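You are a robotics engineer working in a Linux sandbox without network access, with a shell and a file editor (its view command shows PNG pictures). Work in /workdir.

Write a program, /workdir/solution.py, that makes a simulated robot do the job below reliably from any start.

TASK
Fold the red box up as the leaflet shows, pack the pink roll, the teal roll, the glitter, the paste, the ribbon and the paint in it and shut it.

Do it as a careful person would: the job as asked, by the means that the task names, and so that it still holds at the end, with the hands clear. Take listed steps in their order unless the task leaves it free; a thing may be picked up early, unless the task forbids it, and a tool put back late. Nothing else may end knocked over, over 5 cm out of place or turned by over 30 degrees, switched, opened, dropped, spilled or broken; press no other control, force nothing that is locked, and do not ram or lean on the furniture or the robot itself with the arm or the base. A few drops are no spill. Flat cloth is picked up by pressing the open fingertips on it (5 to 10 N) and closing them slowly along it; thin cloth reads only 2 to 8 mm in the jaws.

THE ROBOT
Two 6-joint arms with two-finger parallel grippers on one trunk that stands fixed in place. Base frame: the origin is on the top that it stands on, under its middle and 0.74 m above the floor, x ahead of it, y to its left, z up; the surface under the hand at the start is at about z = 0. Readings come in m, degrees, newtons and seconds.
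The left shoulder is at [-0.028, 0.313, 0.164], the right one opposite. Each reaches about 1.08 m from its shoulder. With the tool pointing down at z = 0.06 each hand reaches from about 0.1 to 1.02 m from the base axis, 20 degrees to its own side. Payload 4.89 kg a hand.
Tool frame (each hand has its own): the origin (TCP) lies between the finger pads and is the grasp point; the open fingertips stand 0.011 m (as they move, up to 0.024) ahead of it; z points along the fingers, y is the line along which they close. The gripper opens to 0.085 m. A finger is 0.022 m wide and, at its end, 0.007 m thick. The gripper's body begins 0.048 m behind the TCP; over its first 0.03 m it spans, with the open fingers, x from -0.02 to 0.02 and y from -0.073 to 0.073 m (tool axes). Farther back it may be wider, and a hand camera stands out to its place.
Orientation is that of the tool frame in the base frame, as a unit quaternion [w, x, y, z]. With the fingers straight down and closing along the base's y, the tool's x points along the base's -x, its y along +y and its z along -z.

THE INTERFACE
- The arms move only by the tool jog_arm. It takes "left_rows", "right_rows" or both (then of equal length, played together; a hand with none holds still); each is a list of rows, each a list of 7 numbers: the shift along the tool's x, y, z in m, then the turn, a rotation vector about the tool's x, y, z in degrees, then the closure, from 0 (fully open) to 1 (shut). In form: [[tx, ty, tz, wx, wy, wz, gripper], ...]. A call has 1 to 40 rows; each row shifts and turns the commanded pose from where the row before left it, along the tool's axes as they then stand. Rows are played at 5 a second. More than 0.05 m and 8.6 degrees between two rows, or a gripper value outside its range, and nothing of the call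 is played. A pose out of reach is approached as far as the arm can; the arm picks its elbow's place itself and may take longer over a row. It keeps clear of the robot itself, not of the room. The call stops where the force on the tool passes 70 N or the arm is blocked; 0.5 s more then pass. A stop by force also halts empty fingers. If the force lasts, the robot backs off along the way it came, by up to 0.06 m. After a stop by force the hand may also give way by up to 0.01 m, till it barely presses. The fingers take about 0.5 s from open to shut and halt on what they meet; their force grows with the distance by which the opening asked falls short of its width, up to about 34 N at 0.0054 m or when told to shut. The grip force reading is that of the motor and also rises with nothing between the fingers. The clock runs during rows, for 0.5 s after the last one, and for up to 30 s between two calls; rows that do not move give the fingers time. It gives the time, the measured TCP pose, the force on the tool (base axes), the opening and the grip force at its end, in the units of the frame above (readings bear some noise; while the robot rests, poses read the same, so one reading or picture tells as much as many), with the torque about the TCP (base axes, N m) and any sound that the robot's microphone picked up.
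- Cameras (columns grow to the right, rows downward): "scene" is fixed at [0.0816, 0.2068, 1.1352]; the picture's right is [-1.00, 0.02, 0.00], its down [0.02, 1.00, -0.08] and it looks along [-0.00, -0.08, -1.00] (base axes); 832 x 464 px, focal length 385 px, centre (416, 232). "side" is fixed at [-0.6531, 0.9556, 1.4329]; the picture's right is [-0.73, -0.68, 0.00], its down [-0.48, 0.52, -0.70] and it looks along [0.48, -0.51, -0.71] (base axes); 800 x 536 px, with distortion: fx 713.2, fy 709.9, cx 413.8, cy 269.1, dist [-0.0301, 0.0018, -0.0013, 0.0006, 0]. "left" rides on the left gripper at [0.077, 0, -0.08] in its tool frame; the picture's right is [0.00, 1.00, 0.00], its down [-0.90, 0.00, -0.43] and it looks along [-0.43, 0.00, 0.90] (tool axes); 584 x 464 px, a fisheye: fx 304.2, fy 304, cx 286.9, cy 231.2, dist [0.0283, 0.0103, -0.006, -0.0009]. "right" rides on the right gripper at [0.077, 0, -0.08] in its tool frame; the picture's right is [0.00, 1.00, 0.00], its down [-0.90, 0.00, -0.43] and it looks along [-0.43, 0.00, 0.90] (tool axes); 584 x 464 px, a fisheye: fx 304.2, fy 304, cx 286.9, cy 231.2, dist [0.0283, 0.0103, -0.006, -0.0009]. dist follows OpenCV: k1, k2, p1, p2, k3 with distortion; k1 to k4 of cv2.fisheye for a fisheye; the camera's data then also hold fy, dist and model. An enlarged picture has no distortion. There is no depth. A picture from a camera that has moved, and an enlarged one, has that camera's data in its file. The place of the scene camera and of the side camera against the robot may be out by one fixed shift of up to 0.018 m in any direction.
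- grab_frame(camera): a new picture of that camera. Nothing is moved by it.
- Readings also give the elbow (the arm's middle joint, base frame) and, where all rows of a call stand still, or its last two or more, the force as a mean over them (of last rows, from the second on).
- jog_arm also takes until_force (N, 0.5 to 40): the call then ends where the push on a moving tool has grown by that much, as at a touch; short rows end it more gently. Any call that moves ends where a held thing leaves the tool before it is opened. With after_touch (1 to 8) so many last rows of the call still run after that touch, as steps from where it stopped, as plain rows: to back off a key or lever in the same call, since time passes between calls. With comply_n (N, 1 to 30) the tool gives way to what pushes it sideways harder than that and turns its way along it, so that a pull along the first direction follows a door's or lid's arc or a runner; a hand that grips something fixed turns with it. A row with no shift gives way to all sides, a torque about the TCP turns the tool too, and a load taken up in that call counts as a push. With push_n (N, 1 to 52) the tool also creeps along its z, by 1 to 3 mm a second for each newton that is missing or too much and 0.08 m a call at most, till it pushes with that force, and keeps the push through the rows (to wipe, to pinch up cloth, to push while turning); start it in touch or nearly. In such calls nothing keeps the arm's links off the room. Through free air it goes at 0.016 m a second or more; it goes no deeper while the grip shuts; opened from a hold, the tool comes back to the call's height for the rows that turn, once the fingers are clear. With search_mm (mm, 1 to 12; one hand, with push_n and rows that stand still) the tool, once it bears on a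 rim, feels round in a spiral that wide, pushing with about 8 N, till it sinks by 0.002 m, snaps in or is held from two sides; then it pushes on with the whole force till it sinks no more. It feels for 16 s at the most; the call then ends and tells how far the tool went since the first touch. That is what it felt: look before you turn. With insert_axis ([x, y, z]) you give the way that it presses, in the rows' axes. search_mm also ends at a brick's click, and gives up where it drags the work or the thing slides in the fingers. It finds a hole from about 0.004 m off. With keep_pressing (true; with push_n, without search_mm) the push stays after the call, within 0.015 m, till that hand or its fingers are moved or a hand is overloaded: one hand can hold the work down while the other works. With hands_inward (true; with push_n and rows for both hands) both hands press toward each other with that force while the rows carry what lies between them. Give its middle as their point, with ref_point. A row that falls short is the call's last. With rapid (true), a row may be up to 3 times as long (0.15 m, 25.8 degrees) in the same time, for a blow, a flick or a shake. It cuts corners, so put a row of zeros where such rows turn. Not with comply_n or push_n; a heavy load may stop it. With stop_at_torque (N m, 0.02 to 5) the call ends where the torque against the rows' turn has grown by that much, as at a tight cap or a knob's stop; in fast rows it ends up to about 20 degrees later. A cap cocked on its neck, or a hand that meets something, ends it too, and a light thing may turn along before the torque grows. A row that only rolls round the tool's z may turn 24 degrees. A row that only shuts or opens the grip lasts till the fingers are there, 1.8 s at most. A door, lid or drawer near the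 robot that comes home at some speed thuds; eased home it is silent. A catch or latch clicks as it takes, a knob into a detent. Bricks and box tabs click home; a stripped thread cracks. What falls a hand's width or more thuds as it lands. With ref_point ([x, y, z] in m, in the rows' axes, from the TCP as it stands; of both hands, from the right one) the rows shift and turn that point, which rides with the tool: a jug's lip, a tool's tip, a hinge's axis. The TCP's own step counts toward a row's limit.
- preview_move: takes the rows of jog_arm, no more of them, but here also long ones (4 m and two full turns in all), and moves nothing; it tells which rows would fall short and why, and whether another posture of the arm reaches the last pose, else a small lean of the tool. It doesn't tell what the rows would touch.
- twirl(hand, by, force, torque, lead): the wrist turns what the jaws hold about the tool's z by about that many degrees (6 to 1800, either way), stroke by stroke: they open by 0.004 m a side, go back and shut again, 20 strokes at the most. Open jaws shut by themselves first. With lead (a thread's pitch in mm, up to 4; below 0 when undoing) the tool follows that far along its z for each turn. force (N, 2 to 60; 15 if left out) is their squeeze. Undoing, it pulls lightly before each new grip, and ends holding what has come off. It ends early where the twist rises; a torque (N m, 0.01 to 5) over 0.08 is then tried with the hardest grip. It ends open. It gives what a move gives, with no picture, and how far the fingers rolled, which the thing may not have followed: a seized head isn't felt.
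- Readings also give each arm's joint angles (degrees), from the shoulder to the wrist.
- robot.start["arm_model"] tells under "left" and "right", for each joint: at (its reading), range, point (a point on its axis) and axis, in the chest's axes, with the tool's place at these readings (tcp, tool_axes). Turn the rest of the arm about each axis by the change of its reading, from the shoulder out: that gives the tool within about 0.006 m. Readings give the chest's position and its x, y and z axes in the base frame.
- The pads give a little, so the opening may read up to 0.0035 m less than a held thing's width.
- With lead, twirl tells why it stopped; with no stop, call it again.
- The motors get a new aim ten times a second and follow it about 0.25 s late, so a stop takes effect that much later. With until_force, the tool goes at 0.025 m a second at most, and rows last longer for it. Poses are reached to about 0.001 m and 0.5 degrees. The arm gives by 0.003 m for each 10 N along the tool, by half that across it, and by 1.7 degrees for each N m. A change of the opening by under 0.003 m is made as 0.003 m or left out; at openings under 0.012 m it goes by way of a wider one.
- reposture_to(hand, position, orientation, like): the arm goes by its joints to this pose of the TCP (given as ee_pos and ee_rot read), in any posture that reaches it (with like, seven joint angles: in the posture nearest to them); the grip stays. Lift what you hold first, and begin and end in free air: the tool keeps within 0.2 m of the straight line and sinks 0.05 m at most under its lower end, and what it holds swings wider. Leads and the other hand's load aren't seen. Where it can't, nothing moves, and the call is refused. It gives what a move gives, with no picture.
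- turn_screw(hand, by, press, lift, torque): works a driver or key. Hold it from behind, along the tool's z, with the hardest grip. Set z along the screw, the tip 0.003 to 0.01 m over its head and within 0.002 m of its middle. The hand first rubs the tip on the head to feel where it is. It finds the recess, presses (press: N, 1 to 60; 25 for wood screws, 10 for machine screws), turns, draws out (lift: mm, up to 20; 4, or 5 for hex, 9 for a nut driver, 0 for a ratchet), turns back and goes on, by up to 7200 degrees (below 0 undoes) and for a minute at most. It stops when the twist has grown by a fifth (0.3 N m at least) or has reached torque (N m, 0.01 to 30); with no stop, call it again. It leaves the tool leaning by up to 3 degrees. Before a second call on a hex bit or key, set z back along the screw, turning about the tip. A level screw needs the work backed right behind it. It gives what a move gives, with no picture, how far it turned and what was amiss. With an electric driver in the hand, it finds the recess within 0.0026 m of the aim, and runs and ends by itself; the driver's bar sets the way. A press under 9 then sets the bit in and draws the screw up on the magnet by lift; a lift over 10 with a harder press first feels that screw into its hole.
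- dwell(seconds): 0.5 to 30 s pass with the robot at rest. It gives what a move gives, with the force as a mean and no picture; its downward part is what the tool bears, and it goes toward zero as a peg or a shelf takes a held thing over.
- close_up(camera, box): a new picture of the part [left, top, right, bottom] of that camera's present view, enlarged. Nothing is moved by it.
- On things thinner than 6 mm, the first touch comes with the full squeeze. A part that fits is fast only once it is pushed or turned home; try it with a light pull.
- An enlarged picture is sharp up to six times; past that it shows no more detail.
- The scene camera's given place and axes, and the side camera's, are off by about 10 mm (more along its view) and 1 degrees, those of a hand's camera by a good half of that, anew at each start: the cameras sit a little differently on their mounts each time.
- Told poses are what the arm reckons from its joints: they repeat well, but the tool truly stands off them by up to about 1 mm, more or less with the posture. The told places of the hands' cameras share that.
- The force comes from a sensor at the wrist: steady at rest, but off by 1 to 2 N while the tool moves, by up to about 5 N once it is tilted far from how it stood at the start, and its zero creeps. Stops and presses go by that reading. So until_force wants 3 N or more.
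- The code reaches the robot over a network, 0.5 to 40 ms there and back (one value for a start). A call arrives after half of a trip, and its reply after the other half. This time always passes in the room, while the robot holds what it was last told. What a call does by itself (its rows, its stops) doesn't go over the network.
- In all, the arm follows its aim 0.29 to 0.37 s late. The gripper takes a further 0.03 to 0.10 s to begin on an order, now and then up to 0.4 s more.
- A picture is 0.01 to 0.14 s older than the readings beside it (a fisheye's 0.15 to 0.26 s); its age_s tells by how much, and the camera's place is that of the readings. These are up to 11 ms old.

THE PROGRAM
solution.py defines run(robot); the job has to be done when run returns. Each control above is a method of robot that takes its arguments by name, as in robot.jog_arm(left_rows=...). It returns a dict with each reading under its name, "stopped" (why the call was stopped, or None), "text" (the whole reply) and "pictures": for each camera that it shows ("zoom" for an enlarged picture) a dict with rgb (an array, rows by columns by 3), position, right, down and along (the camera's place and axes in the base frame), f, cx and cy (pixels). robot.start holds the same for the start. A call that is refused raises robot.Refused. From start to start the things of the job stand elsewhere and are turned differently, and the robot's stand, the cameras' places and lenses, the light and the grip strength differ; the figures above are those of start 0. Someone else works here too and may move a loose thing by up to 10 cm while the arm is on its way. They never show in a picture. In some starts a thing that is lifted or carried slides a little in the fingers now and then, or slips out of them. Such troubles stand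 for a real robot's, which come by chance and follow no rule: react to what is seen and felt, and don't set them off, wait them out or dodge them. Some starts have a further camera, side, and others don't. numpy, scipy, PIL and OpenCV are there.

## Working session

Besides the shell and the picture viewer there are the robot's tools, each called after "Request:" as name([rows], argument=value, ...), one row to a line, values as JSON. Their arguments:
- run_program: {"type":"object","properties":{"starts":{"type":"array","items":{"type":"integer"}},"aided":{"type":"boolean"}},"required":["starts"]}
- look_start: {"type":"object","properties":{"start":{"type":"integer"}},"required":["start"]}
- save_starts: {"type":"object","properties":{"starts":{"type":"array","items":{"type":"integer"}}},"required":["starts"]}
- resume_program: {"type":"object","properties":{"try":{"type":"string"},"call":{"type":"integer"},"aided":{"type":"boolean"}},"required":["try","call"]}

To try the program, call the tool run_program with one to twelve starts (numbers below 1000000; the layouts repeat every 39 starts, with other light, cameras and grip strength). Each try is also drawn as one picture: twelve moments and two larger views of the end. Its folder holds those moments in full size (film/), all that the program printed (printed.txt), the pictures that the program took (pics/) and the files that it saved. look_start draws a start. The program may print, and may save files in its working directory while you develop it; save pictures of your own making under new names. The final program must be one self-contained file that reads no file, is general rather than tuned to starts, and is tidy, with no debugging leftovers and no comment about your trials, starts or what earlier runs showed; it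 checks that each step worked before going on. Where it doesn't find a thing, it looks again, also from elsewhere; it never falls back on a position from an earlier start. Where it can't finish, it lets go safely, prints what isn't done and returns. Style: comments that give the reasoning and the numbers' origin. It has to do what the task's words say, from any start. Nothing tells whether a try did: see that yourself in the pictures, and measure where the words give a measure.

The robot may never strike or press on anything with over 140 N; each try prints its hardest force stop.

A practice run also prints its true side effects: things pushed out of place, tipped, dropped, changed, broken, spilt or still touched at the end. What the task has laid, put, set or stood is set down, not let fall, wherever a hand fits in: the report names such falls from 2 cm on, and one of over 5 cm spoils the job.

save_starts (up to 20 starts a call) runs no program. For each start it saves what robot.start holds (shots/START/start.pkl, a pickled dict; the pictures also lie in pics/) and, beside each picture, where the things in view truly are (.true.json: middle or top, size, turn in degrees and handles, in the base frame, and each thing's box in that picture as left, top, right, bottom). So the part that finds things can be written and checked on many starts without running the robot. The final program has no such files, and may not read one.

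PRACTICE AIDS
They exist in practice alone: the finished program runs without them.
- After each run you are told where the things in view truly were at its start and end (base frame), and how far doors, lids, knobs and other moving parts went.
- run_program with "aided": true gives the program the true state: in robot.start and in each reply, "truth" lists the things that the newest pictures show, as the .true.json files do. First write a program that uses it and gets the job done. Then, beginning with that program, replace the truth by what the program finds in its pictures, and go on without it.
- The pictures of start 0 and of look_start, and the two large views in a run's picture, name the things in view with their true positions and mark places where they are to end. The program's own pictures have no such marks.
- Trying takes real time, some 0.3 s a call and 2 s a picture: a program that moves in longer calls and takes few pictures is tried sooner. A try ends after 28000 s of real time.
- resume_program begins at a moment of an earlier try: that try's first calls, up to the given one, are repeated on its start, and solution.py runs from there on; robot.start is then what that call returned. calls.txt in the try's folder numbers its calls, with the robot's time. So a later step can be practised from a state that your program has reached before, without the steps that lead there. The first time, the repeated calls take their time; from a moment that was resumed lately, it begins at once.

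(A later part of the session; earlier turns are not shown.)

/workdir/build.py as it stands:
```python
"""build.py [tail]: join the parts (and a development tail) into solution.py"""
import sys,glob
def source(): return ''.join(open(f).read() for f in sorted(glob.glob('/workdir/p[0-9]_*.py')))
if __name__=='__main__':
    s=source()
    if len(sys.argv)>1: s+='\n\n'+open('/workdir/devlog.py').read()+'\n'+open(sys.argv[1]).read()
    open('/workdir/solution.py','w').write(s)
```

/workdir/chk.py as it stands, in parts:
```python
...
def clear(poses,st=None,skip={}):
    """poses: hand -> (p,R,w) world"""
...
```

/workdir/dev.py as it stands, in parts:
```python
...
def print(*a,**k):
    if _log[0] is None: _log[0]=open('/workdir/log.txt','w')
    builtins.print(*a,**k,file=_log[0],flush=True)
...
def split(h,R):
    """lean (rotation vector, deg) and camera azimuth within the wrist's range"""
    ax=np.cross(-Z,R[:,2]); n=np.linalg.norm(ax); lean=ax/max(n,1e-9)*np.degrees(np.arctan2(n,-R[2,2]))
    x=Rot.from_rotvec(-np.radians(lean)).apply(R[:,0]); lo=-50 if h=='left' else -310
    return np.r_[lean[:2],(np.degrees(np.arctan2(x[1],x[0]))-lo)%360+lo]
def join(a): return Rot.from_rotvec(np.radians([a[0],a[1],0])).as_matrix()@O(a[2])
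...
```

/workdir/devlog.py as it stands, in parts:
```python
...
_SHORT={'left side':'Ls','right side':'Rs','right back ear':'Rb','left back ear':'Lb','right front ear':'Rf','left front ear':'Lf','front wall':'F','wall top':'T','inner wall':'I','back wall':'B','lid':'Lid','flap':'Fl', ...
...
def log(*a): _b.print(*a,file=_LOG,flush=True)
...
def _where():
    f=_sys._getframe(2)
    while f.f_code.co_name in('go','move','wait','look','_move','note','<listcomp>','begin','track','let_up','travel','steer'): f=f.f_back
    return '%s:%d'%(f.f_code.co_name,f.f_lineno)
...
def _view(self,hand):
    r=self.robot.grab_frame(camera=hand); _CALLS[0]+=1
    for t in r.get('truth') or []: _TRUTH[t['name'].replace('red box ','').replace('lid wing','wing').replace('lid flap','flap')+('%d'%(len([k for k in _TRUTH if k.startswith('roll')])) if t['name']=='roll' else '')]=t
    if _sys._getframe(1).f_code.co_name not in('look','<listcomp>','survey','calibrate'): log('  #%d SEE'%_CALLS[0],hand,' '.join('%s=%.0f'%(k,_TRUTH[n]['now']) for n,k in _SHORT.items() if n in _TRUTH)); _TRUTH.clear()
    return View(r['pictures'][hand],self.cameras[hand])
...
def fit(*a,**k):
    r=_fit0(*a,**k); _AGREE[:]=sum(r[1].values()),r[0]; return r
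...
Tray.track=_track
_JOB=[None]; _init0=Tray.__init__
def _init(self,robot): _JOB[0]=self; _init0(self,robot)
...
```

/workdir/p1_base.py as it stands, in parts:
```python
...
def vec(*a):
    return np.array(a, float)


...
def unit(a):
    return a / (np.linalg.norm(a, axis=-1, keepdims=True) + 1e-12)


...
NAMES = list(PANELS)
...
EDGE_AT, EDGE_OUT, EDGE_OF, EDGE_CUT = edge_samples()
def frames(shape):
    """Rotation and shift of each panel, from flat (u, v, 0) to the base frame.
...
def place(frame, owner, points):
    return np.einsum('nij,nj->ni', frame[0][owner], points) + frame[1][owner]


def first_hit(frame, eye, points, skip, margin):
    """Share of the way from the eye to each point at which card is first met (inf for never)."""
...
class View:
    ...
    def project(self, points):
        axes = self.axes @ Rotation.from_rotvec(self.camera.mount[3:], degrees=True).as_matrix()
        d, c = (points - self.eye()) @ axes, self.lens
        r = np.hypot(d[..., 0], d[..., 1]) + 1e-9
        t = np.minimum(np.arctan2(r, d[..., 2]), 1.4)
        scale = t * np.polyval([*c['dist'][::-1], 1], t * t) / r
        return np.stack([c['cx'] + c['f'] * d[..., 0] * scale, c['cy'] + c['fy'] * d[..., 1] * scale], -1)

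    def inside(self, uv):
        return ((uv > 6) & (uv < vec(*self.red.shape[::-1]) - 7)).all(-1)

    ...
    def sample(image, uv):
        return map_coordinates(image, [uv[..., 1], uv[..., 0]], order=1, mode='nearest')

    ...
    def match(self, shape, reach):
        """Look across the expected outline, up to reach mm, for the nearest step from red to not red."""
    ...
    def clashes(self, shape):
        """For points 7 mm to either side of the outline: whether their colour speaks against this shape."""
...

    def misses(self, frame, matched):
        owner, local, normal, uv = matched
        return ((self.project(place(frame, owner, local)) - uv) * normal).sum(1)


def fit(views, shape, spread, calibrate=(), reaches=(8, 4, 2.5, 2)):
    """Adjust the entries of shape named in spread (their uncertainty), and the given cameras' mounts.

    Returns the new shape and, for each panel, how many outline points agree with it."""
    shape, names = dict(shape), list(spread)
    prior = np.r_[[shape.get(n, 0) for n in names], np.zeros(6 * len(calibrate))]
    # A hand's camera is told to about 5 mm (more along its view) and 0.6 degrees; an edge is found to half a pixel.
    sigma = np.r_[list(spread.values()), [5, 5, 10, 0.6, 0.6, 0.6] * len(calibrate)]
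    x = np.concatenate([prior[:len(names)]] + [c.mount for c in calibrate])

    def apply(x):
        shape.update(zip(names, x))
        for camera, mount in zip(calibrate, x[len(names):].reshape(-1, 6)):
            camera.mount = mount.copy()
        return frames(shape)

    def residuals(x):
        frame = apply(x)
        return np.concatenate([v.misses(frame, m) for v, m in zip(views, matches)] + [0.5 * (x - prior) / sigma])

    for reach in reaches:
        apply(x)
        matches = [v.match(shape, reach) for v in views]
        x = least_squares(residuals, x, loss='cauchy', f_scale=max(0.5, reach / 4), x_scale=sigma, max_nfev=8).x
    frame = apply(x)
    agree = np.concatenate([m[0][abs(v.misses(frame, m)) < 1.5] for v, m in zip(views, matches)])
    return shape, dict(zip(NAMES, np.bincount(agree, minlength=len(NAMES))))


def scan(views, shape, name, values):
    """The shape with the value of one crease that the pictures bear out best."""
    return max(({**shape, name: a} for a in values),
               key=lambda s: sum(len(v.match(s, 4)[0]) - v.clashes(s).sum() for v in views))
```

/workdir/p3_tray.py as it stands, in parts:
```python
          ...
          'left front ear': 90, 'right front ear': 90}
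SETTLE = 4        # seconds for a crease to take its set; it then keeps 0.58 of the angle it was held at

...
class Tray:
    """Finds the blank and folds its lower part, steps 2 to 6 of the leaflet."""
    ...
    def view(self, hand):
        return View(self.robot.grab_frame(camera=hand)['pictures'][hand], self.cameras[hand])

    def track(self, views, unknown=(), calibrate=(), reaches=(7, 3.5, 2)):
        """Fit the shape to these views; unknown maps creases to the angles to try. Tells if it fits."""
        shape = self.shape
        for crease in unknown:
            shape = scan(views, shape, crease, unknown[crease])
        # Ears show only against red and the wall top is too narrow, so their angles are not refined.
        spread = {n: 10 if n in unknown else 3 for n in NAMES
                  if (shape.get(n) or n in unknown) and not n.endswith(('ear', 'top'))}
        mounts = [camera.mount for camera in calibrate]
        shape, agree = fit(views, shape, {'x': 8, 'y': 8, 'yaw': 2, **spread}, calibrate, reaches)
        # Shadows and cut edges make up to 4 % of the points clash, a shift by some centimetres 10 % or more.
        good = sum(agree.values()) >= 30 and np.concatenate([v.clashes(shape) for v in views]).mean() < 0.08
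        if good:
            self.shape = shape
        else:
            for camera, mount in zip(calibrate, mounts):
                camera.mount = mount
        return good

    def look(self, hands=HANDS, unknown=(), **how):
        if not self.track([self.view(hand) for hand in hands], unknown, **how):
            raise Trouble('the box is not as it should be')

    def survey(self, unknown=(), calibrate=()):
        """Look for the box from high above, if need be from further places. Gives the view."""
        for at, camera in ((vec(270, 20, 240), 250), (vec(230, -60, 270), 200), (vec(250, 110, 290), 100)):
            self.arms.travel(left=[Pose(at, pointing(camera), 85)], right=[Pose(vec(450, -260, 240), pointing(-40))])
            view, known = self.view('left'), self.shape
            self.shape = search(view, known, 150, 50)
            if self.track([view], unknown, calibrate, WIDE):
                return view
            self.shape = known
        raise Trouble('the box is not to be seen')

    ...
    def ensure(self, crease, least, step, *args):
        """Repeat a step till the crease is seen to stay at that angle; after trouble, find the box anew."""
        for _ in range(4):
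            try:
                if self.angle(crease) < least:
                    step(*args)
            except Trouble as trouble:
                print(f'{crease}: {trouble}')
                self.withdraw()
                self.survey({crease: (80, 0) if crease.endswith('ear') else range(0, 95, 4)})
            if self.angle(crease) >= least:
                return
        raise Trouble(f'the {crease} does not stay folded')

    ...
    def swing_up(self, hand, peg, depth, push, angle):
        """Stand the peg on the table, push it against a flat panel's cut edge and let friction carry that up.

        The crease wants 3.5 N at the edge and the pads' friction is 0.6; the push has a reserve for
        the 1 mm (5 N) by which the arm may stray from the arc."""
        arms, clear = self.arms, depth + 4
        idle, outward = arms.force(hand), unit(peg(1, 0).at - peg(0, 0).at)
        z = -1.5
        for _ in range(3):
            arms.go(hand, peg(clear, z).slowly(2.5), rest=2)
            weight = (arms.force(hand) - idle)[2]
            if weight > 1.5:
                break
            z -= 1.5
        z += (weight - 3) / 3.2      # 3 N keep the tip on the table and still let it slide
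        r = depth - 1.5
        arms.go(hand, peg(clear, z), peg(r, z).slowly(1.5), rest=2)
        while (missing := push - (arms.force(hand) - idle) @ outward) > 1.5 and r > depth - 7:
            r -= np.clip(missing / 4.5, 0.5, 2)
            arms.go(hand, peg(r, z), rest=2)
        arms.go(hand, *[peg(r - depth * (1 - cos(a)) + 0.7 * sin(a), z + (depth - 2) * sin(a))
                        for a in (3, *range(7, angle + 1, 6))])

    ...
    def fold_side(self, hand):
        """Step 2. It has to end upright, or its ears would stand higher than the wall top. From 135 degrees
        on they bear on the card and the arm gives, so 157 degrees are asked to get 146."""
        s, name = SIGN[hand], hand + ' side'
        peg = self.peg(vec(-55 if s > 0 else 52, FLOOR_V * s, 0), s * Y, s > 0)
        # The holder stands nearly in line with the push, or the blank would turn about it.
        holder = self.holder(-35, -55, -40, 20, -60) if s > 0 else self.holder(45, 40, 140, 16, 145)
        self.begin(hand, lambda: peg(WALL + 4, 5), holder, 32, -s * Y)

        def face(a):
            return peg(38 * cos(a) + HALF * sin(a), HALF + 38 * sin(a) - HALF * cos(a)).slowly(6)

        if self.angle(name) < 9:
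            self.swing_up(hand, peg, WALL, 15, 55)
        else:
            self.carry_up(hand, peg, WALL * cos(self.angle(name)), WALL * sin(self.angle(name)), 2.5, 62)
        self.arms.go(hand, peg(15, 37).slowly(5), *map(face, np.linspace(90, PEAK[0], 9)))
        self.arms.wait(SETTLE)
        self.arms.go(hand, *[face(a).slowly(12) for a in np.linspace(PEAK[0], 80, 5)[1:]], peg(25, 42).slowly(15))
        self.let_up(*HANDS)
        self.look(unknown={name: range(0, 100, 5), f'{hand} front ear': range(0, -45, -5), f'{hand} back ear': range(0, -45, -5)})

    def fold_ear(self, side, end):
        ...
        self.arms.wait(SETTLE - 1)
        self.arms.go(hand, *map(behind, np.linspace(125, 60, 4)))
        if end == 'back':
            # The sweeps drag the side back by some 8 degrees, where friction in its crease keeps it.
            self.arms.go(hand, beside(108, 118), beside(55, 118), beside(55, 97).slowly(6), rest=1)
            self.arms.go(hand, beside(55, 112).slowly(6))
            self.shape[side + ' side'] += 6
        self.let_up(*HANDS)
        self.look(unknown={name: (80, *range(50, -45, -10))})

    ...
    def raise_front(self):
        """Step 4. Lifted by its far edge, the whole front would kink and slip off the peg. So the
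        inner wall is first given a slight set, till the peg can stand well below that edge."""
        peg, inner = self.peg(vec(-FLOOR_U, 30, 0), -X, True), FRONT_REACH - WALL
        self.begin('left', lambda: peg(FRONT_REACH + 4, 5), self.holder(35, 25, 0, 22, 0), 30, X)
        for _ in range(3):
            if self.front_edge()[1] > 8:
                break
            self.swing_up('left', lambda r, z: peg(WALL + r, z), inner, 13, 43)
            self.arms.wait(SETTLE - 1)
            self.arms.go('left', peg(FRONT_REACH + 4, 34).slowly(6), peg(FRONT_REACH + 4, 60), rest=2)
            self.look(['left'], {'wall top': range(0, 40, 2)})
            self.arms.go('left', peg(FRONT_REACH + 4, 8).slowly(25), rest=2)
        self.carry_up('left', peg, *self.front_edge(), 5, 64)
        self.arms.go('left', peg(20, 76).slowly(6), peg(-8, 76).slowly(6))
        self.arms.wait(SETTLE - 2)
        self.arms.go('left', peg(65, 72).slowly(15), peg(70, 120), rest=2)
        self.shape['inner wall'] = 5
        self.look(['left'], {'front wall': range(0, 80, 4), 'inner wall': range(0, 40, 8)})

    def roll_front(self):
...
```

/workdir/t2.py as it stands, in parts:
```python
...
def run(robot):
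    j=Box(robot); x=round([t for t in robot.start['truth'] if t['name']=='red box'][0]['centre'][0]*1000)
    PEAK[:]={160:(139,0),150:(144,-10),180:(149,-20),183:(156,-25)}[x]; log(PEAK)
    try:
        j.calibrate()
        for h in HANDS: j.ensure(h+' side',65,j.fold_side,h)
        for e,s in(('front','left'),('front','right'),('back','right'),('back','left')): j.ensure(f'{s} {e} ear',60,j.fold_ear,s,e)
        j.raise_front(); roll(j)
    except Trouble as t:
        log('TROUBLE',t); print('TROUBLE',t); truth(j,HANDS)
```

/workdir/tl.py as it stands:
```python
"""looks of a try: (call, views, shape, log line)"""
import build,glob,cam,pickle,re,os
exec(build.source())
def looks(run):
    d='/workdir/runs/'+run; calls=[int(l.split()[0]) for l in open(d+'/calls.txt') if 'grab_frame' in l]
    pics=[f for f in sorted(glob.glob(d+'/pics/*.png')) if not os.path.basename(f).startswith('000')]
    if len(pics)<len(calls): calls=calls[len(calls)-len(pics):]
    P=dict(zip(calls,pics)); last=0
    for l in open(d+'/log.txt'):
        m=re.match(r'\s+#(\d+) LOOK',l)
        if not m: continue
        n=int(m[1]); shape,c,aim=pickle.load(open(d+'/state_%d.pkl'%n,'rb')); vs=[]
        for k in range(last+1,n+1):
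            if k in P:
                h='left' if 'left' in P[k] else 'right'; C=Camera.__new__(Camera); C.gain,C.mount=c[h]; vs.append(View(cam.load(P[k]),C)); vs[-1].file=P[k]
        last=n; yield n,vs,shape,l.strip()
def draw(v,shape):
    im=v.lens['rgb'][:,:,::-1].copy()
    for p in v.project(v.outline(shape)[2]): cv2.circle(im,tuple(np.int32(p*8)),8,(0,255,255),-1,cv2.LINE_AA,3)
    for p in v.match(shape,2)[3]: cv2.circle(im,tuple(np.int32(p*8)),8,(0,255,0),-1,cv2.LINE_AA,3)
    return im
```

Request:
run_program(starts=[35,17,9,8], aided=true)

```text
start 35: the program ran to its end; ended at 180 s after 97 calls; force stops 1, the hardest at 70 N; side effects: kit box is still touched; picture: runs/037_start35/film.png
truly, at the start (base frame, m): red box middle [0.16, 0.096, 0.002], turned -93.0 degrees; roll middle [0.047, -0.147, 0.017], turned -88.0 degrees; red box inside top [0.162, 0.096, 0.003], turned -93.0 degrees; roll middle [0.049, -0.223, 0.017], turned -88.0 degrees; glitter middle [0.119, -0.145, 0.018], turned -88.0 degrees; paste middle [0.121, -0.221, 0.018], turned -88.0 degrees; ribbon middle [0.191, -0.142, 0.017], turned -88.0 degrees; paint middle [0.193, -0.218, 0.017], turned -88.0 degrees; red box right lid wing middle [0.347, -0.015, 0.002], turned to 0.0 degrees (shut 90.0, open 0.0); red box lid flap middle [0.436, 0.082, 0.002], turned to 0.0 degrees (shut 90.0, open 0.0); red box lid middle [0.349, 0.086, 0.002], turned to 0.0 degrees (shut 90.0, open 0.0); red box right back ear middle [0.251, -0.021, 0.002], turned to 0.0 degrees (shut 90.0, open 0.0); red box back wall middle [0.257, 0.091, 0.002], turned to -0.0 degrees (shut 90.0, open 0.0); red box left lid wing middle [0.358, 0.187, 0.002], turned to 0.0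 degrees (shut 90.0, open 0.0); red box right side middle [0.154, -0.016, 0.002], turned to -0.0 degrees (shut 90.0, open 0.0); red box left back ear middle [0.263, 0.203, 0.002], turned to 0.0 degrees (shut 90.0, open 0.0)
truly, at the end (base frame, m): red box middle [0.276, 0.049, 0.002], turned -98.0 degrees; roll middle [0.047, -0.147, 0.017], turned -88.0 degrees; red box inside top [0.277, 0.049, 0.003], turned -98.0 degrees; roll middle [0.049, -0.223, 0.017], turned -88.0 degrees; glitter middle [0.119, -0.145, 0.018], turned -88.0 degrees; paste middle [0.121, -0.221, 0.018], turned -88.0 degrees; ribbon middle [0.191, -0.142, 0.017], turned -88.0 degrees; paint middle [0.193, -0.218, 0.017], turned -88.0 degrees; red box left back ear middle [0.356, 0.102, 0.032], turned to 81.3 degrees (shut 90.0, open 0.0); red box inner wall middle [0.123, 0.071, 0.002], turned to -0.0 degrees (shut 90.0, open 0.0); red box back wall middle [0.372, 0.036, 0.002], turned to 0.0 degrees (shut 90.0, open 0.0); red box wall top middle [0.151, 0.067, 0.002], turned to 0.0 degrees (shut 90.0, open 0.0); red box left side middle [0.288, 0.14, 0.027], turned to 78.9 degrees (shut 90.0, open 0.0); red box right back ear middle [0.339, -0.024, 0.032], turned to 81.4 degrees (shut 90.0, open 0.0); red box front wall middle [0.179, 0.063, 0.002], turned to 0.0 degrees (shut 90.0, open 0.0); red box left front ear middle [0.211, 0.122, 0.032], turned to 79.0 degrees (shut 90.0, open 0.0)
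truly, parts that move: red box right lid wing turns from 90 (shut) to 0 (open) degrees: 0 at the start, 0 to 0.2 on the way, 0.2 at the end; red box lid flap turns from 90 (shut) to 0 (open) degrees: 0 at the start, 0 to 0.2 on the way, 0.2 at the end; red box lid turns from 90 (shut) to 0 (open) degrees: 0 at the start, -0.1 to 0 on the way, -0 at the end; red box right back ear turns from 90 (shut) to 0 (open) degrees: 0 at the start, -4 to 143.7 on the way, 81.4 at the end; red box back wall turns from 90 (shut) to 0 (open) degrees: -0 at the start, -0 to 0.2 on the way, 0 at the end; red box left lid wing turns from 90 (shut) to 0 (open) degrees: 0 at the start, 0 to 0 on the way, 0 at the end; red box right side turns from 90 (shut) to 0 (open) degrees: -0 at the start, -0 to 136.5 on the way, 78.8 at the end; red box left back ear turns from 90 (shut) to 0 (open) degrees: 0 at the start, -1 to 143.8 on the way, 81.3 at the end
TROUBLE an arm was stopped: stopped in row 6 (left hand): the force on the tool passed its limit at 70 N (the readings are from after the stop); the commanded pose is now the measured one

start 17: the program ran to its end; ended at 208 s after 115 calls; force stops 0; side effects: none; picture: runs/037_start17/film.png
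truly, at the start (base frame, m): red box middle [0.15, 0.068, 0.002], turned -77.0 degrees; roll middle [0.051, -0.143, 0.017], turned -94.0 degrees; red box inside top [0.151, 0.068, 0.003], turned -77.0 degrees; roll middle [0.045, -0.218, 0.017], turned -94.0 degrees; glitter middle [0.123, -0.148, 0.018], turned -94.0 degrees; paste middle [0.117, -0.224, 0.018], turned -94.0 degrees; ribbon middle [0.195, -0.154, 0.017], turned -94.0 degrees; paint middle [0.189, -0.23, 0.017], turned -94.0 degrees; crimper leaflet middle [0.634, -0.15, 0.633], turned -90.0 degrees; red box right lid wing middle [0.36, 0.013, 0.002], turned to 0.0 degrees (shut 90.0, open 0.0); red box right back ear middle [0.269, -0.019, 0.002], turned to 0.0 degrees (shut 90.0, open 0.0); board of kit goods middle [0.12, -0.186, 0.004], turned -94.0 degrees; red box lid middle [0.334, 0.111, 0.002], turned to 0.0 degrees (shut 90.0, open 0.0); red box lid flap middle [0.419, 0.131, 0.002], turned to 0.0 degrees (shut 90.0, open 0.0); red box back wall middle [0.244, 0.09, 0.002], turned to -0.0 degrees (shut 90.0, open 0.0); red box right side middle [0.175, -0.041, 0.002], turned to -0.0 degrees (shut 90.0, open 0.0)
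truly, at the end (base frame, m): red box middle [0.27, 0.045, 0.002], turned -98.0 degrees; roll middle [0.051, -0.143, 0.017], turned -94.0 degrees; red box inside top [0.272, 0.045, 0.003], turned -98.0 degrees; roll middle [0.045, -0.218, 0.017], turned -94.0 degrees; glitter middle [0.123, -0.148, 0.018], turned -94.0 degrees; paste middle [0.117, -0.224, 0.018], turned -94.0 degrees; ribbon middle [0.195, -0.154, 0.017], turned -94.0 degrees; paint middle [0.189, -0.23, 0.017], turned -94.0 degrees; red box left front ear middle [0.206, 0.119, 0.033], turned to 77.8 degrees (shut 90.0, open 0.0); red box right back ear middle [0.332, -0.027, 0.031], turned to 84.3 degrees (shut 90.0, open 0.0); red box right side middle [0.258, -0.045, 0.027], turned to 80.9 degrees (shut 90.0, open 0.0); red box left side middle [0.283, 0.137, 0.027], turned to 76.8 degrees (shut 90.0, open 0.0); red box right front ear middle [0.189, -0.006, 0.031], turned to 79.3 degrees (shut 90.0, open 0.0); red box front wall middle [0.174, 0.059, 0.002], turned to 0.0 degrees (shut 90.0, open 0.0); red box wall top middle [0.146, 0.063, 0.002], turned to 0.8 degrees (shut 90.0, open 0.0); red box inner wall middle [0.117, 0.067, 0.002], turned to 0.2 degrees (shut 90.0, open 0.0)
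truly, parts that move: red box right lid wing turns from 90 (shut) to 0 (open) degrees: 0 at the start, 0 to 0.2 on the way, 0.1 at the end; red box right back ear turns from 90 (shut) to 0 (open) degrees: 0 at the start, -11.5 to 145.7 on the way, 84.3 at the end; red box lid turns from 90 (shut) to 0 (open) degrees: 0 at the start, -0.1 to 0 on the way, -0.1 at the end; red box lid flap turns from 90 (shut) to 0 (open) degrees: 0 at the start, 0 to 0.2 on the way, 0.2 at the end; red box back wall turns from 90 (shut) to 0 (open) degrees: -0 at the start, -0 to 0.2 on the way, 0 at the end; red box right side turns from 90 (shut) to 0 (open) degrees: -0 at the start, -0 to 140.1 on the way, 80.9 at the end; red box left back ear turns from 90 (shut) to 0 (open) degrees: 0 at the start, -3.9 to 0 on the way, -3.8 at the end; red box left lid wing turns from 90 (shut) to 0 (open) degrees: 0 at the start, 0 to 0 on the way, 0 at the end
TROUBLE the right back ear does not stay folded

start 9: the program ran to its end; ended at 208 s after 114 calls; force stops 0; side effects: none; picture: runs/037_start9/film.png
truly, at the start (base frame, m): red box middle [0.18, 0.064, 0.002], turned -90.0 degrees; roll middle [0.077, -0.133, 0.017], turned -99.0 degrees; red box inside top [0.181, 0.064, 0.003], turned -90.0 degrees; roll middle [0.066, -0.209, 0.017], turned -99.0 degrees; glitter middle [0.149, -0.144, 0.018], turned -99.0 degrees; paste middle [0.137, -0.219, 0.018], turned -99.0 degrees; ribbon middle [0.22, -0.155, 0.017], turned -99.0 degrees; paint middle [0.208, -0.23, 0.017], turned -99.0 degrees; crimper leaflet middle [0.634, -0.15, 0.633], turned -90.0 degrees; red box right lid wing middle [0.371, -0.039, 0.002], turned to 0.0 degrees (shut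 90.0, open 0.0); red box right back ear middle [0.276, -0.049, 0.002], turned to 0.0 degrees (shut 90.0, open 0.0); red box lid middle [0.369, 0.063, 0.002], turned to 0.0 degrees (shut 90.0, open 0.0); red box lid flap middle [0.456, 0.062, 0.002], turned to 0.0 degrees (shut 90.0, open 0.0); board of kit goods middle [0.143, -0.182, 0.004], turned -99.0 degrees; red box back wall middle [0.277, 0.063, 0.002], turned to -0.0 degrees (shut 90.0, open 0.0); red box right side middle [0.179, -0.048, 0.002], turned to -0.0 degrees (shut 90.0, open 0.0)
truly, at the end (base frame, m): red box middle [0.279, 0.044, 0.002], turned -97.0 degrees; roll middle [0.077, -0.133, 0.017], turned -99.0 degrees; red box inside top [0.281, 0.044, 0.003], turned -97.0 degrees; roll middle [0.066, -0.209, 0.017], turned -99.0 degrees; glitter middle [0.149, -0.144, 0.018], turned -99.0 degrees; paste middle [0.137, -0.219, 0.018], turned -99.0 degrees; ribbon middle [0.22, -0.155, 0.017], turned -99.0 degrees; paint middle [0.208, -0.23, 0.017], turned -99.0 degrees; red box left front ear middle [0.215, 0.117, 0.033], turned to 80.9 degrees (shut 90.0, open 0.0); red box right back ear middle [0.343, -0.025, 0.03], turned to 84.2 degrees (shut 90.0, open 0.0); red box right side middle [0.269, -0.045, 0.027], turned to 83.0 degrees (shut 90.0, open 0.0); red box left side middle [0.29, 0.136, 0.027], turned to 76.9 degrees (shut 90.0, open 0.0); red box right front ear middle [0.2, -0.008, 0.03], turned to 82.0 degrees (shut 90.0, open 0.0); red box front wall middle [0.183, 0.056, 0.002], turned to 0.0 degrees (shut 90.0, open 0.0); red box wall top middle [0.154, 0.059, 0.002], turned to 1.0 degrees (shut 90.0, open 0.0); red box inner wall middle [0.126, 0.063, 0.003], turned to 1.1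 degrees (shut 90.0, open 0.0)
truly, parts that move: red box right lid wing turns from 90 (shut) to 0 (open) degrees: 0 at the start, 0 to 0.2 on the way, 0.1 at the end; red box right back ear turns from 90 (shut) to 0 (open) degrees: 0 at the start, -21.4 to 146.9 on the way, 84.2 at the end; red box lid turns from 90 (shut) to 0 (open) degrees: 0 at the start, -0.1 to 0 on the way, -0.1 at the end; red box lid flap turns from 90 (shut) to 0 (open) degrees: 0 at the start, 0 to 0.3 on the way, 0.3 at the end; red box back wall turns from 90 (shut) to 0 (open) degrees: -0 at the start, -0 to 0.3 on the way, 0 at the end; red box right side turns from 90 (shut) to 0 (open) degrees: -0 at the start, -0 to 144 on the way, 83 at the end; red box left back ear turns from 90 (shut) to 0 (open) degrees: 0 at the start, -11.5 to 0 on the way, -11.4 at the end; red box left lid wing turns from 90 (shut) to 0 (open) degrees: 0 at the start, 0 to 0 on the way, 0 at the end
TROUBLE the right back ear does not stay folded

start 8: the program ran to its end; ended at 206 s after 113 calls; force stops 0; side effects: kit box is still touched; picture: runs/037_start8/film.png
truly, at the start (base frame, m): red box middle [0.183, 0.095, 0.002], turned -92.0 degrees; roll middle [0.07, -0.147, 0.017], turned -86.0 degrees; red box inside top [0.185, 0.095, 0.003], turned -92.0 degrees; roll middle [0.076, -0.222, 0.017], turned -86.0 degrees; glitter middle [0.142, -0.141, 0.018], turned -86.0 degrees; paste middle [0.148, -0.217, 0.018], turned -86.0 degrees; ribbon middle [0.214, -0.136, 0.017], turned -86.0 degrees; paint middle [0.22, -0.212, 0.017], turned -86.0 degrees; red box right lid wing middle [0.371, -0.013, 0.002], turned to 0.0 degrees (shut 90.0, open 0.0); red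 box lid middle [0.372, 0.088, 0.002], turned to 0.0 degrees (shut 90.0, open 0.0); red box lid flap middle [0.459, 0.084, 0.002], turned to 0.0 degrees (shut 90.0, open 0.0); red box right back ear middle [0.275, -0.021, 0.002], turned to 0.0 degrees (shut 90.0, open 0.0); red box back wall middle [0.28, 0.091, 0.002], turned to -0.0 degrees (shut 90.0, open 0.0); red box left lid wing middle [0.379, 0.189, 0.002], turned to 0.0 degrees (shut 90.0, open 0.0); crimper leaflet middle [0.634, -0.15, 0.633], turned -90.0 degrees; red box right side middle [0.179, -0.017, 0.002], turned to -0.0 degrees (shut 90.0, open 0.0)
truly, at the end (base frame, m): red box middle [0.279, 0.049, 0.001], turned -99.0 degrees; roll middle [0.07, -0.147, 0.017], turned -86.0 degrees; red box inside top [0.28, 0.049, 0.003], turned -99.0 degrees; roll middle [0.076, -0.222, 0.017], turned -86.0 degrees; glitter middle [0.142, -0.141, 0.018], turned -86.0 degrees; paste middle [0.148, -0.217, 0.018], turned -86.0 degrees; ribbon middle [0.214, -0.136, 0.017], turned -86.0 degrees; paint middle [0.22, -0.212, 0.017], turned -86.0 degrees; red box back wall middle [0.375, 0.034, 0.002], turned to 0.1 degrees (shut 90.0, open 0.0); red box left side middle [0.293, 0.139, 0.027], turned to 81.6 degrees (shut 90.0, open 0.0); red box inner wall middle [0.127, 0.073, 0.01], turned to 11.6 degrees (shut 90.0, open 0.0); red box right back ear middle [0.341, -0.022, 0.029], turned to 80.5 degrees (shut 90.0, open 0.0); red box left back ear middle [0.387, 0.136, 0.025], turned to -26.5 degrees (shut 90.0, open 0.0); red box wall top middle [0.154, 0.069, 0.002], turned to 6.2 degrees (shut 90.0, open 0.0); red box right side middle [0.265, -0.038, 0.027], turned to 84.8 degrees (shut 90.0, open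 0.0); red box left front ear middle [0.214, 0.123, 0.031], turned to 75.2 degrees (shut 90.0, open 0.0)
truly, parts that move: red box right lid wing turns from 90 (shut) to 0 (open) degrees: 0 at the start, 0 to 0.3 on the way, 0.2 at the end; red box lid turns from 90 (shut) to 0 (open) degrees: 0 at the start, -0.1 to 0 on the way, -0 at the end; red box lid flap turns from 90 (shut) to 0 (open) degrees: 0 at the start, 0 to 0.2 on the way, 0.2 at the end; red box right back ear turns from 90 (shut) to 0 (open) degrees: 0 at the start, -27.9 to 141.9 on the way, 80.5 at the end; red box back wall turns from 90 (shut) to 0 (open) degrees: -0 at the start, -0 to 0.3 on the way, 0.1 at the end; red box left lid wing turns from 90 (shut) to 0 (open) degrees: 0 at the start, 0 to 0 on the way, 0 at the end; red box right side turns from 90 (shut) to 0 (open) degrees: -0 at the start, -0 to 146.9 on the way, 84.8 at the end; red box left back ear turns from 90 (shut) to 0 (open) degrees: 0 at the start, -26.7 to 0 on the way, -26.5 at the end
left back ear: there is no room for the arms
TROUBLE the box is not as it should be
```

```bash
cd /workdir; tail -9 runs/037_start35/log.txt | cut -c1-170; echo; grep -A3 -B3 -m1 "Rb=" runs/037_start17/log.txt | cut -c1-170 | tail -1;  grep "LOOK" runs/037_start17/log.txt | tail -16| cut -c1-170; echo; tail -32 runs/037_start8/log.txt | cut -c1-170
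```

```text
  #88 LOOK fold_ear:738 ok 216 0.01 273.7 50.0 -7.8 [274 50 -8] Ls=77[79] Rs=77[79] Rb=80[82] Lb=80[81] Rf=80[80] Lf=80[79]
#89 172s raise_front:750 l(-192.6 30.2 108.9) F(0.5 -0.8 0.2) w0.0 | r(35.9 25.0 111.8) F(-0.4 0.5 0.5) w0.0  
  #91 LOOK raise_front:750 ok 158 0.04 273.0 50.1 -8.1 [274 50 -8] Ls=78[79] Rs=77[79] Rb=80[82] Lb=80[81] Rf=80 Lf=80[79]
#92 175s press:615 l(-193.0 30.5 4.0) F(0.0 -0.3 0.5) w0.0 | r(36.1 25.5 6.0) F(-5.4 -5.7 26.5) w0.0  
#93 176s raise_front:750 l(-193.0 30.5 4.0) F(0.1 -0.5 0.6) w0.0 | r(36.0 25.5 5.9) F(-1.6 -2.2 25.2) w0.0  
#94 178s swing_up:666 l(-192.7 30.6 0.3) F(-1.7 1.7 10.5) w0.0 | r(36.2 25.5 5.9) F(-1.6 -2.2 25.1) w0.0  
#95 180s swing_up:673 l(-189.7 30.6 0.2) F(-0.3 -0.3 0.6) w0.0 | r(36.8 25.6 6.7) F(1.1 -0.9 3.5) w0.0  STOP stopped in row 6 (left hand): the force on the tool passed it
TROUBLE an arm was stopped: stopped in row 6 (left hand): the force on the tool passed its limit at 70 N (the readings are from after the stop); the commanded pose is now
     #97 TRUE [276 49 -8] Ls=79 Rb=81 Lb=81 Lf=79

#49 94s press:615 l(-98.9 122.4 14.8) F(-1.2 -1.0 -0.1) w0.0 | r(55.2 -15.0 6.4) F(-4.2 -4.2 20.8) w0.0  
  #16 LOOK fold_side:694 ok 260 0.02 267.1 44.9 -8.1 [269 46 -8] 
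  #29 LOOK fold_side:707 ok 223 0.01 267.2 44.4 -8.0 [269 45 -8] Ls=81[82] Lb=-5[-4] Lf=0[-4]
  #32 LOOK fold_side:694 ok 333 0.02 266.5 44.8 -8.0 [269 45 -8] Ls=81[82] Lb=-5[-4] Lf=0[-4]
  #45 LOOK fold_side:707 ok 276 0.02 266.2 44.6 -7.9 [269 45 -8] Ls=81[82] Rs=80[80] Rb=0[-0] Lb=-5[-4] Rf=0[-0] Lf=0[-4]
  #48 LOOK fold_ear:728 ok 276 0.01 267.0 43.8 -8.1 [269 45 -8] Ls=79[82] Rs=81[80] Lb=-5[-4] Lf=0[-4]
  #55 LOOK fold_ear:738 ok 259 0.01 267.8 44.6 -7.9 [269 45 -8] Ls=75[77] Rs=80[80] Lb=-5 Lf=80[78]
  #58 LOOK fold_ear:728 ok 220 0.00 268.0 44.7 -7.8 [269 45 -8] Ls=75[77] Rs=80[80] Lb=-5[-4] Lf=80[78]
  #65 LOOK fold_ear:738 ok 220 0.01 268.6 45.4 -8.1 [270 46 -8] Ls=75[77] Rs=74[74] Lb=-5[-4] Rf=80[79] Lf=80
  #68 LOOK fold_ear:728 ok 295 0.02 267.4 45.5 -8.1 [270 46 -8] Ls=76[77] Rs=74[74] Lb=-5 Rf=80[79] Lf=80[78]
  #77 LOOK fold_ear:738 ok 325 0.01 267.9 45.2 -8.1 [270 46 -8] Ls=76[77] Rs=81[81] Rb=10[83] Lb=-5 Rf=80[79] Lf=80[78]
  #80 LOOK fold_ear:728 ok 350 0.02 268.0 45.9 -8.2 [270 46 -8] Ls=76[77] Rs=80[81] Rb=10[83] Lb=-5 Rf=80[79] Lf=80[78]
  #89 LOOK fold_ear:738 ok 323 0.02 268.0 45.0 -8.1 [270 46 -8] Ls=76[77] Rs=81[81] Rb=10[83] Lb=-5 Rf=80[79] Lf=80[78]
  #92 LOOK fold_ear:728 ok 341 0.01 268.4 45.4 -8.2 [270 46 -8] Ls=76[77] Rs=80[81] Rb=10[83] Lb=-5 Rf=80[79] Lf=80[78]
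  #101 LOOK fold_ear:738 ok 310 0.01 268.1 44.6 -8.1 [270 45 -8] Ls=75[77] Rs=81[81] Rb=10[84] Lb=-5 Rf=80[79] Lf=80[78]
  #104 LOOK fold_ear:728 ok 334 0.02 268.3 45.1 -8.2 [270 45 -8] Ls=76[77] Rs=80[81] Rb=10[84] Lb=-5 Rf=80[79] Lf=80[78]
  #113 LOOK fold_ear:738 ok 314 0.01 268.5 44.5 -8.1 [270 45 -8] Ls=76[77] Rs=81[81] Rb=10[84] Lb=-5 Rf=80[79] Lf=80[78]

#77 142s fold_ear:731 l(-104.4 -68.6 24.7) F(-0.2 0.2 0.0) w0.0 | r(56.8 16.9 5.9) F(0.6 0.3 20.9) w0.0  
#78 144s fold_ear:737 l(-104.4 -68.2 106.3) F(-0.3 0.3 -0.2) w0.0 | r(55.1 15.6 109.4) F(0.3 -0.4 1.3) w0.0  
  #80 LOOK fold_ear:738 ok 237 0.00 277.1 48.9 -8.7 [277 50 -9] Ls=78[82] Rs=77[78] Rb=-10 Lb=-30[-27] Rf=80[81] Lf=80
#81 149s fold_ear:728 l(-28.4 24.4 111.2) F(0.7 0.4 0.3) w0.0 | r(88.6 -131.0 117.4) F(-0.0 0.1 0.1) w0.0  
  #83 LOOK fold_ear:728 ok 289 0.02 277.5 47.5 -8.8 [277 50 -9] Ls=79[82] Rs=77[78] Rb=-10[-12] Lb=-30 Rf=80[81] Lf=80[75]
#84 152s press:615 l(-28.1 24.8 6.7) F(-1.8 3.1 20.4) w0.0 | r(88.8 -130.8 13.5) F(0.1 0.0 0.4) w0.0  
#85 156s fold_ear:729 l(-28.0 24.8 6.7) F(-1.5 2.8 20.2) w0.0 | r(47.7 -56.8 29.7) F(1.1 0.2 0.2) w0.0  
#86 160s fold_ear:730 l(-28.0 24.7 6.7) F(-1.5 2.8 20.2) w0.0 | r(47.7 -56.9 29.6) F(0.5 0.2 0.3) w0.0  
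#87 162s fold_ear:731 l(-28.0 24.7 6.7) F(-1.8 2.7 20.3) w0.0 | r(105.1 -70.4 27.0) F(-0.1 0.2 0.1) w0.0  
#88 165s fold_ear:734 l(-27.9 24.8 6.7) F(-1.5 2.4 20.1) w0.0 | r(55.0 -97.1 29.0) F(0.2 -1.1 0.6) w0.0  
#89 166s fold_ear:735 l(-27.9 24.8 6.7) F(-1.4 2.4 20.2) w0.0 | r(55.7 -111.3 28.8) F(-0.2 0.2 0.1) w0.0  
#90 168s fold_ear:737 l(-28.1 25.1 107.9) F(0.6 0.8 0.0) w0.0 | r(55.3 -112.4 107.7) F(-0.8 -0.0 0.0) w0.0  
  #92 LOOK fold_ear:738 ok 301 0.01 278.0 47.9 -8.9 [277 49 -9] Ls=80[82] Rs=84[85] Rb=80[80] Lb=-30 Rf=80[81] Lf=80[75]
#93 172s fold_ear:728 l(-27.9 -25.1 110.9) F(1.0 0.7 0.3) w0.0 | r(88.6 130.5 120.2) F(-0.4 -0.7 0.3) w0.0  
  #95 LOOK fold_ear:728 ok 270 0.01 278.3 47.6 -8.8 [277 49 -9] Ls=81[82] Rs=84[85] Rb=80[80] Lb=-30[-26] Rf=80[81] Lf=80[75]
#96 174s withdraw:564 l(-44.4 -18.7 158.4) F(1.0 0.5 -0.2) w0.0 | r(88.2 130.4 170.0) F(-0.5 0.4 -0.2) w0.0  
#97 179s survey:549 l(-3.8 -28.6 230.1) F(-0.3 0.3 -0.2) w85.0 | r(217.4 -277.7 216.8) F(-0.0 0.3 -0.4) w0.0  
  #98 LOOK survey:552 BAD 181 0.10 283.3 52.6 -8.8 [277 49 -9] Ls=81[82] Rs=84[85] Rb=80[80] Lb=-30 Rf=80[81] Lf=80[75]
#99 182s survey:549 l(-30.8 -113.9 259.9) F(-0.1 0.3 0.1) w85.0 | r(217.4 -277.7 216.8) F(-0.1 0.4 -0.2) w0.0  
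  #100 LOOK survey:552 ok 222 0.01 277.9 48.1 -8.9 [277 49 -9] Ls=81 Rs=115[85] Rb=80[80] Lb=80 Rf=80[81] Lf=80[75]
#101 190s raise_front:750 l(-192.6 30.2 110.5) F(-0.2 -0.3 0.0) w0.0 | r(35.4 24.7 111.9) F(0.2 -0.8 1.6) w0.0  
  #103 LOOK raise_front:750 ok 109 0.05 277.3 49.5 -8.8 [277 49 -9] Ls=79[82] Rs=91[85] Rb=80[80] Lb=80[-26] Rf=80 Lf=80[75]
#104 193s press:615 l(-193.3 30.5 5.8) F(-0.5 -0.1 -0.2) w0.0 | r(35.5 25.4 6.1) F(-4.9 -5.4 25.5) w0.0  
#105 194s raise_front:750 l(-193.3 30.5 5.8) F(-0.4 -0.2 0.1) w0.0 | r(35.5 25.5 6.0) F(1.3 -1.0 22.6) w0.0  
#106 196s swing_up:666 l(-193.1 30.3 0.9) F(-1.9 1.4 7.8) w0.0 | r(35.5 25.5 6.0) F(1.2 -0.7 22.8) w0.0  
#107 198s swing_up:673 l(-191.2 30.4 1.1) F(-13.7 -0.4 6.1) w0.0 | r(35.9 25.4 6.0) F(2.6 -0.4 22.5) w0.0  
#108 200s swing_up:677 l(-175.2 30.2 36.6) F(-8.8 1.2 3.2) w0.0 | r(36.7 25.5 5.9) F(4.9 -0.6 22.0) w0.0  
#109 204s raise_front:755 l(-175.1 30.2 36.7) F(-8.4 1.0 3.4) w0.0 | r(36.9 25.5 5.9) F(5.3 -0.3 21.6) w0.0  
#110 206s raise_front:756 l(-193.3 30.4 60.4) F(-0.3 -0.1 -0.4) w0.0 | r(36.7 25.5 5.9) F(4.5 -0.6 21.8) w0.0  
  #111 LOOK raise_front:757 BAD 36 0.12 277.3 49.5 -8.8 [279 49 -9] Ls=79[82] Rs=91[85] Rb=80[80] Lb=80[-26] Rf=80 Lf=80[75] T=0[6] I=0[12]
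TROUBLE the box is not as it should be
     #113 TRUE [279 49 -9] Ls=82 Rs=85 Rb=80 Lb=-26 Lf=75 T=6 I=12
```

```bash
cd /workdir; python3 - <<'E'
s=open('p1_base.py').read()
s=s.replace('''    def misses(self, frame, matched):''','''    def rims(self, shape, panel):
        """Score for a panel that stands before red: its cut edge should show there as a line that is not red."""
        frame, eye = frames(shape), self.eye()
        pick = EDGE_CUT & (EDGE_OF == NAMES.index(panel))
        rot, points = frame[0][NAMES.index(panel)], place(frame, EDGE_OF[pick], EDGE_AT[pick])
        seen = ((unit(eye - points) * (EDGE_OUT[pick] @ rot.T)).sum(1) > 0.4) & self.inside(self.project(points))
        points = points[seen & (first_hit(frame, eye, points, EDGE_OF[pick], 1) > 0.98)]
        uv = self.project(points[:, None] + vec(-6, -1.5, 0, 1.5, 6)[:, None] * rot[:, 2])
        red = self.sample(self.red, uv) > 0.33 * self.sample(self.light, uv)
        return (red[:, 0] & red[:, 4] & ~red[:, 2]).sum() - red.all(1).sum()

    def misses(self, frame, matched):''')
s=s.replace("key=lambda s: sum(len(v.match(s, 4)[0]) - v.clashes(s).sum() for v in views))","key=lambda s: sum(len(v.match(s, 4)[0]) - v.clashes(s).sum() + 2 * v.rims(s, name) for v in views))")
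s=s.replace('''        return np.concatenate([v.misses(frame, m) for v, m in zip(views, matches)] + [0.5 * (x - prior) / sigma])
''','''        miss = np.concatenate([v.misses(frame, m) for v, m in zip(views, matches)]) / slack
        return np.r_[slack * np.sign(miss) * np.sqrt(np.log1p(miss ** 2)), 0.5 * (x - prior) / sigma]      # Cauchy loss
''')
s=s.replace('''        matches = [v.match(shape, reach) for v in views]
        x = least_squares(residuals, x, loss='cauchy', f_scale=max(0.5, reach / 4), x_scale=sigma, max_nfev=8).x''','''        matches, slack = [v.match(shape, reach) for v in views], max(0.5, reach / 4)
        x = least_squares(residuals, x, x_scale=sigma, max_nfev=8).x''')
open('p1_base.py','w').write(s)
E
cat > te.py <<'E'
from tl import *
import sys
SH={'Lf':'left front ear','Rf':'right front ear','Lb':'left back ear','Rb':'right back ear'}
for run in sys.argv[1:]:
    for n,vs,shape,l in looks(run):
        T={k:float(b) for k,a,b in re.findall(r'(\w+)=(-?\d+)\[(-?\d+)\]',l)}
        if 'Ls' not in T or not vs: continue
        sh=dict(shape); sh.update({SH[k]:T[k] for k in SH if k in T}); out=[]
        for k in SH:
            if k not in T: continue
            A=list(range(-32,104,4)); R=[sum(v.rims({**sh,SH[k]:a},SH[k]) for v in vs) for a in A]
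            best=scan(vs,sh,SH[k],A)[SH[k]]
            out.append('%s %d/%d r%d@%d%s'%(k,best,T[k],max(R[-12:]),A[-12:][np.argmax(R[-12:])],' !!' if (best>55)!=(T[k]>55) else ''))
        print(n,l.split()[2][:14],len(vs),' | '.join(out))
E
time python3 te.py 037_start9 037_start8
```

```text
28 fold_side:707 2 Lf -12/-12 r-8@56 | Lb -8/-12 r-18@56
31 fold_side:694 2 Lf 56/-12 r0@56 !! | Lb -4/-12 r-9@56
44 fold_side:707 2 Lf -32/-12 r0@56 | Rf -8/-8 r-17@56 | Lb -4/-12 r-8@56 | Rb -4/-8 r-6@64
47 fold_ear:728 2 Lf -12/-12 r-3@56 | Lb -8/-12 r-17@88 | Rb -12/-8 r-15@56
54 fold_ear:738 2 Lf 84/81 r10@84 | Rb -12/-8 r-10@64
57 fold_ear:728 2 Lf 92/81 r0@56 | Rf -4/-8 r-6@92 | Lb -12/-12 r-10@88 | Rb -8/-8 r-14@88
64 fold_ear:738 2 Rf 84/82 r4@84 | Lb -16/-11 r-11@88
67 fold_ear:728 2 Lf 84/81 r5@84 | Rf 84/82 r14@84 | Rb -8/-8 r0@56
76 fold_ear:738 2 Lf 80/81 r5@80 | Rf 84/82 r10@84 | Rb 80/83 r1@80
79 fold_ear:728 2 Lf 84/81 r5@84 | Rf 84/82 r13@84 | Rb 80/83 r3@76
88 fold_ear:738 2 Lf 84/81 r5@84 | Rf 84/82 r17@84 | Rb 72/84 r2@72
91 fold_ear:728 2 Lf 84/81 r5@84 | Rf 84/82 r14@84 | Rb 68/84 r3@68
100 fold_ear:738 2 Lf 80/81 r5@80 | Rf 80/82 r8@80 | Rb 84/84 r2@84
103 fold_ear:728 2 Lf 84/81 r5@84 | Rf 84/82 r14@84 | Rb 76/84 r3@76
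112 fold_ear:738 2 Lf 84/81 r5@84 | Rf 84/82 r15@84 | Rb 72/84 r2@72
31 fold_side:707 2 Lf -28/-27 r-11@100 | Lb -28/-27 r-19@56
34 fold_side:694 2 Lf -32/-27 r-5@92 | Lb -28/-27 r-7@56
50 fold_side:707 2 Lf -32/-27 r-5@92 | Rf -12/-12 r-16@96 | Lb -28/-27 r-7@56 | Rb -12/-12 r-7@60
53 fold_ear:728 2 Lf -28/-27 r-2@72 | Lb -24/-27 r-16@84 | Rb -12/-12 r-11@60
60 fold_ear:738 2 Lf 84/76 r5@84 | Rb -8/-12 r-16@56
63 to_bench:599 2 Rf -12/-12 r-7@56 | Rb -12/-12 r-14@56
69 to_bench:610 2 Rf -12/-12 r-7@60 | Rb -12/-12 r-14@56
72 fold_ear:728 2 Lf 80/75 r1@80 | Rf -8/-12 r-7@96 | Lb -28/-27 r-10@80 | Rb -8/-12 r-17@56
80 fold_ear:738 2 Rf 84/81 r5@84 | Lb -28/-27 r-13@80
83 fold_ear:728 2 Lf 76/75 r7@76 | Rf 84/81 r18@84 | Rb -12/-12 r0@56
92 fold_ear:738 2 Lf 76/75 r9@76 | Rf 84/81 r17@84 | Rb 80/80 r0@68
95 fold_ear:728 2 Lf 76/75 r14@76 | Rf 84/81 r8@84 | Lb -24/-26 r-15@56 | Rb 80/80 r3@80
98 survey:552 1 Lf 68/75 r5@68 | Rf 76/81 r6@76 | Rb 88/80 r5@88
103 raise_front:75 2 Lf 76/75 r5@80 | Lb -32/-26 r-10@68 | Rb 80/80 r9@80
111 raise_front:75 1 Lf 88/75 r4@80 | Lb -32/-26 r0@56 | Rb -32/80 r0@56 !!
real	1m55.903s
user	1m55.636s
sys	0m0.164s
```

```bash
cd /workdir; python3 - <<'E'
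s=open('p3_tray.py').read()
s=s.replace("""        z += (weight - 3) / 3.2      # 3 N keep the tip on the table and still let it slide""","""        z += (weight - 1) / 3.5      # barely on the table: under more than 6 N the tip would judder as it slides""")
s=s.replace("self.look(unknown={name: (80, *range(50, -45, -10))})","self.look(unknown={name: EAR_ANGLES})")
s=s.replace("self.survey({crease: (80, 0) if crease.endswith('ear') else range(0, 95, 4)})","self.survey({crease: EAR_ANGLES if crease.endswith('ear') else range(0, 95, 4)})")
s=s.replace("SETTLE = 4 ","EAR_ANGLES = (*range(92, 70, -4), *range(48, -20, -12))\nSETTLE = 4 ")
s=s.replace("spread = {n: 10 if n in unknown else 3 for","spread = {n: 10 if n in unknown else 2 for")
s=s.replace("""    def survey(self,""","""    def gauge(self, hand, crease, angles):
        \"\"\"While the box is held down, only the crease that was worked on needs a look.\"\"\"
        views = [self.view(hand)]
        self.shape = fit(views, scan(views, self.shape, crease, angles), {crease: 10})[0]

    def survey(self,""")
s=s.replace("self.look(['left'], {'wall top': range(0, 40, 2)})","self.gauge('left', 'wall top', range(0, 40, 3))")
s=s.replace("""        self.shape['inner wall'] = 5
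        self.look(['left'], {'front wall': range(0, 80, 4), 'inner wall': range(0, 40, 8)})
""","""        self.gauge('left', 'front wall', range(0, 80, 3))
""")
s=s.replace("range(0, -45, -5), f'{hand} back ear': range(0, -45, -5)})","range(0, -45, -10), f'{hand} back ear': range(0, -45, -10)})")
open('p3_tray.py','w').write(s)
d=open('devlog.py').read()
d=d.replace("_JOB=[None];","""_gauge0=Tray.gauge
def _gauge(self,hand,crease,angles):
    _gauge0(self,hand,crease,angles); s=self.shape
    log('  #%d LOOK'%_CALLS[0],_where(),'gauge',' '.join('%s=%.0f%s'%(k,s.get(n,0),'[%.0f]'%_TRUTH[n]['now'] if n in _TRUTH else '') for n,k in _SHORT.items() if s.get(n) or abs(_TRUTH.get(n,{}).get('now',0))>2))
    _TRUTH.clear(); _pickle.dump((s,{h:(c.gain,c.mount) for h,c in self.cameras.items()},{h:tuple(p) for h,p in self.arms.aim.items()}),open('state_%d.pkl'%_CALLS[0],'wb'))
Tray.gauge=_gauge
_JOB=[None];""").replace("not in('look',","not in('gauge','look',")
open('devlog.py','w').write(d)
t=open('t2.py').read()
t=t.replace("183:(156,-25)","183:(144,-10)").replace("180:(149,-20)","180:(149,-15)")
open('t2.py','w').write(t)
E
python3 build.py t2.py; python3 -c "import solution"
```

```text
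(no output)
```

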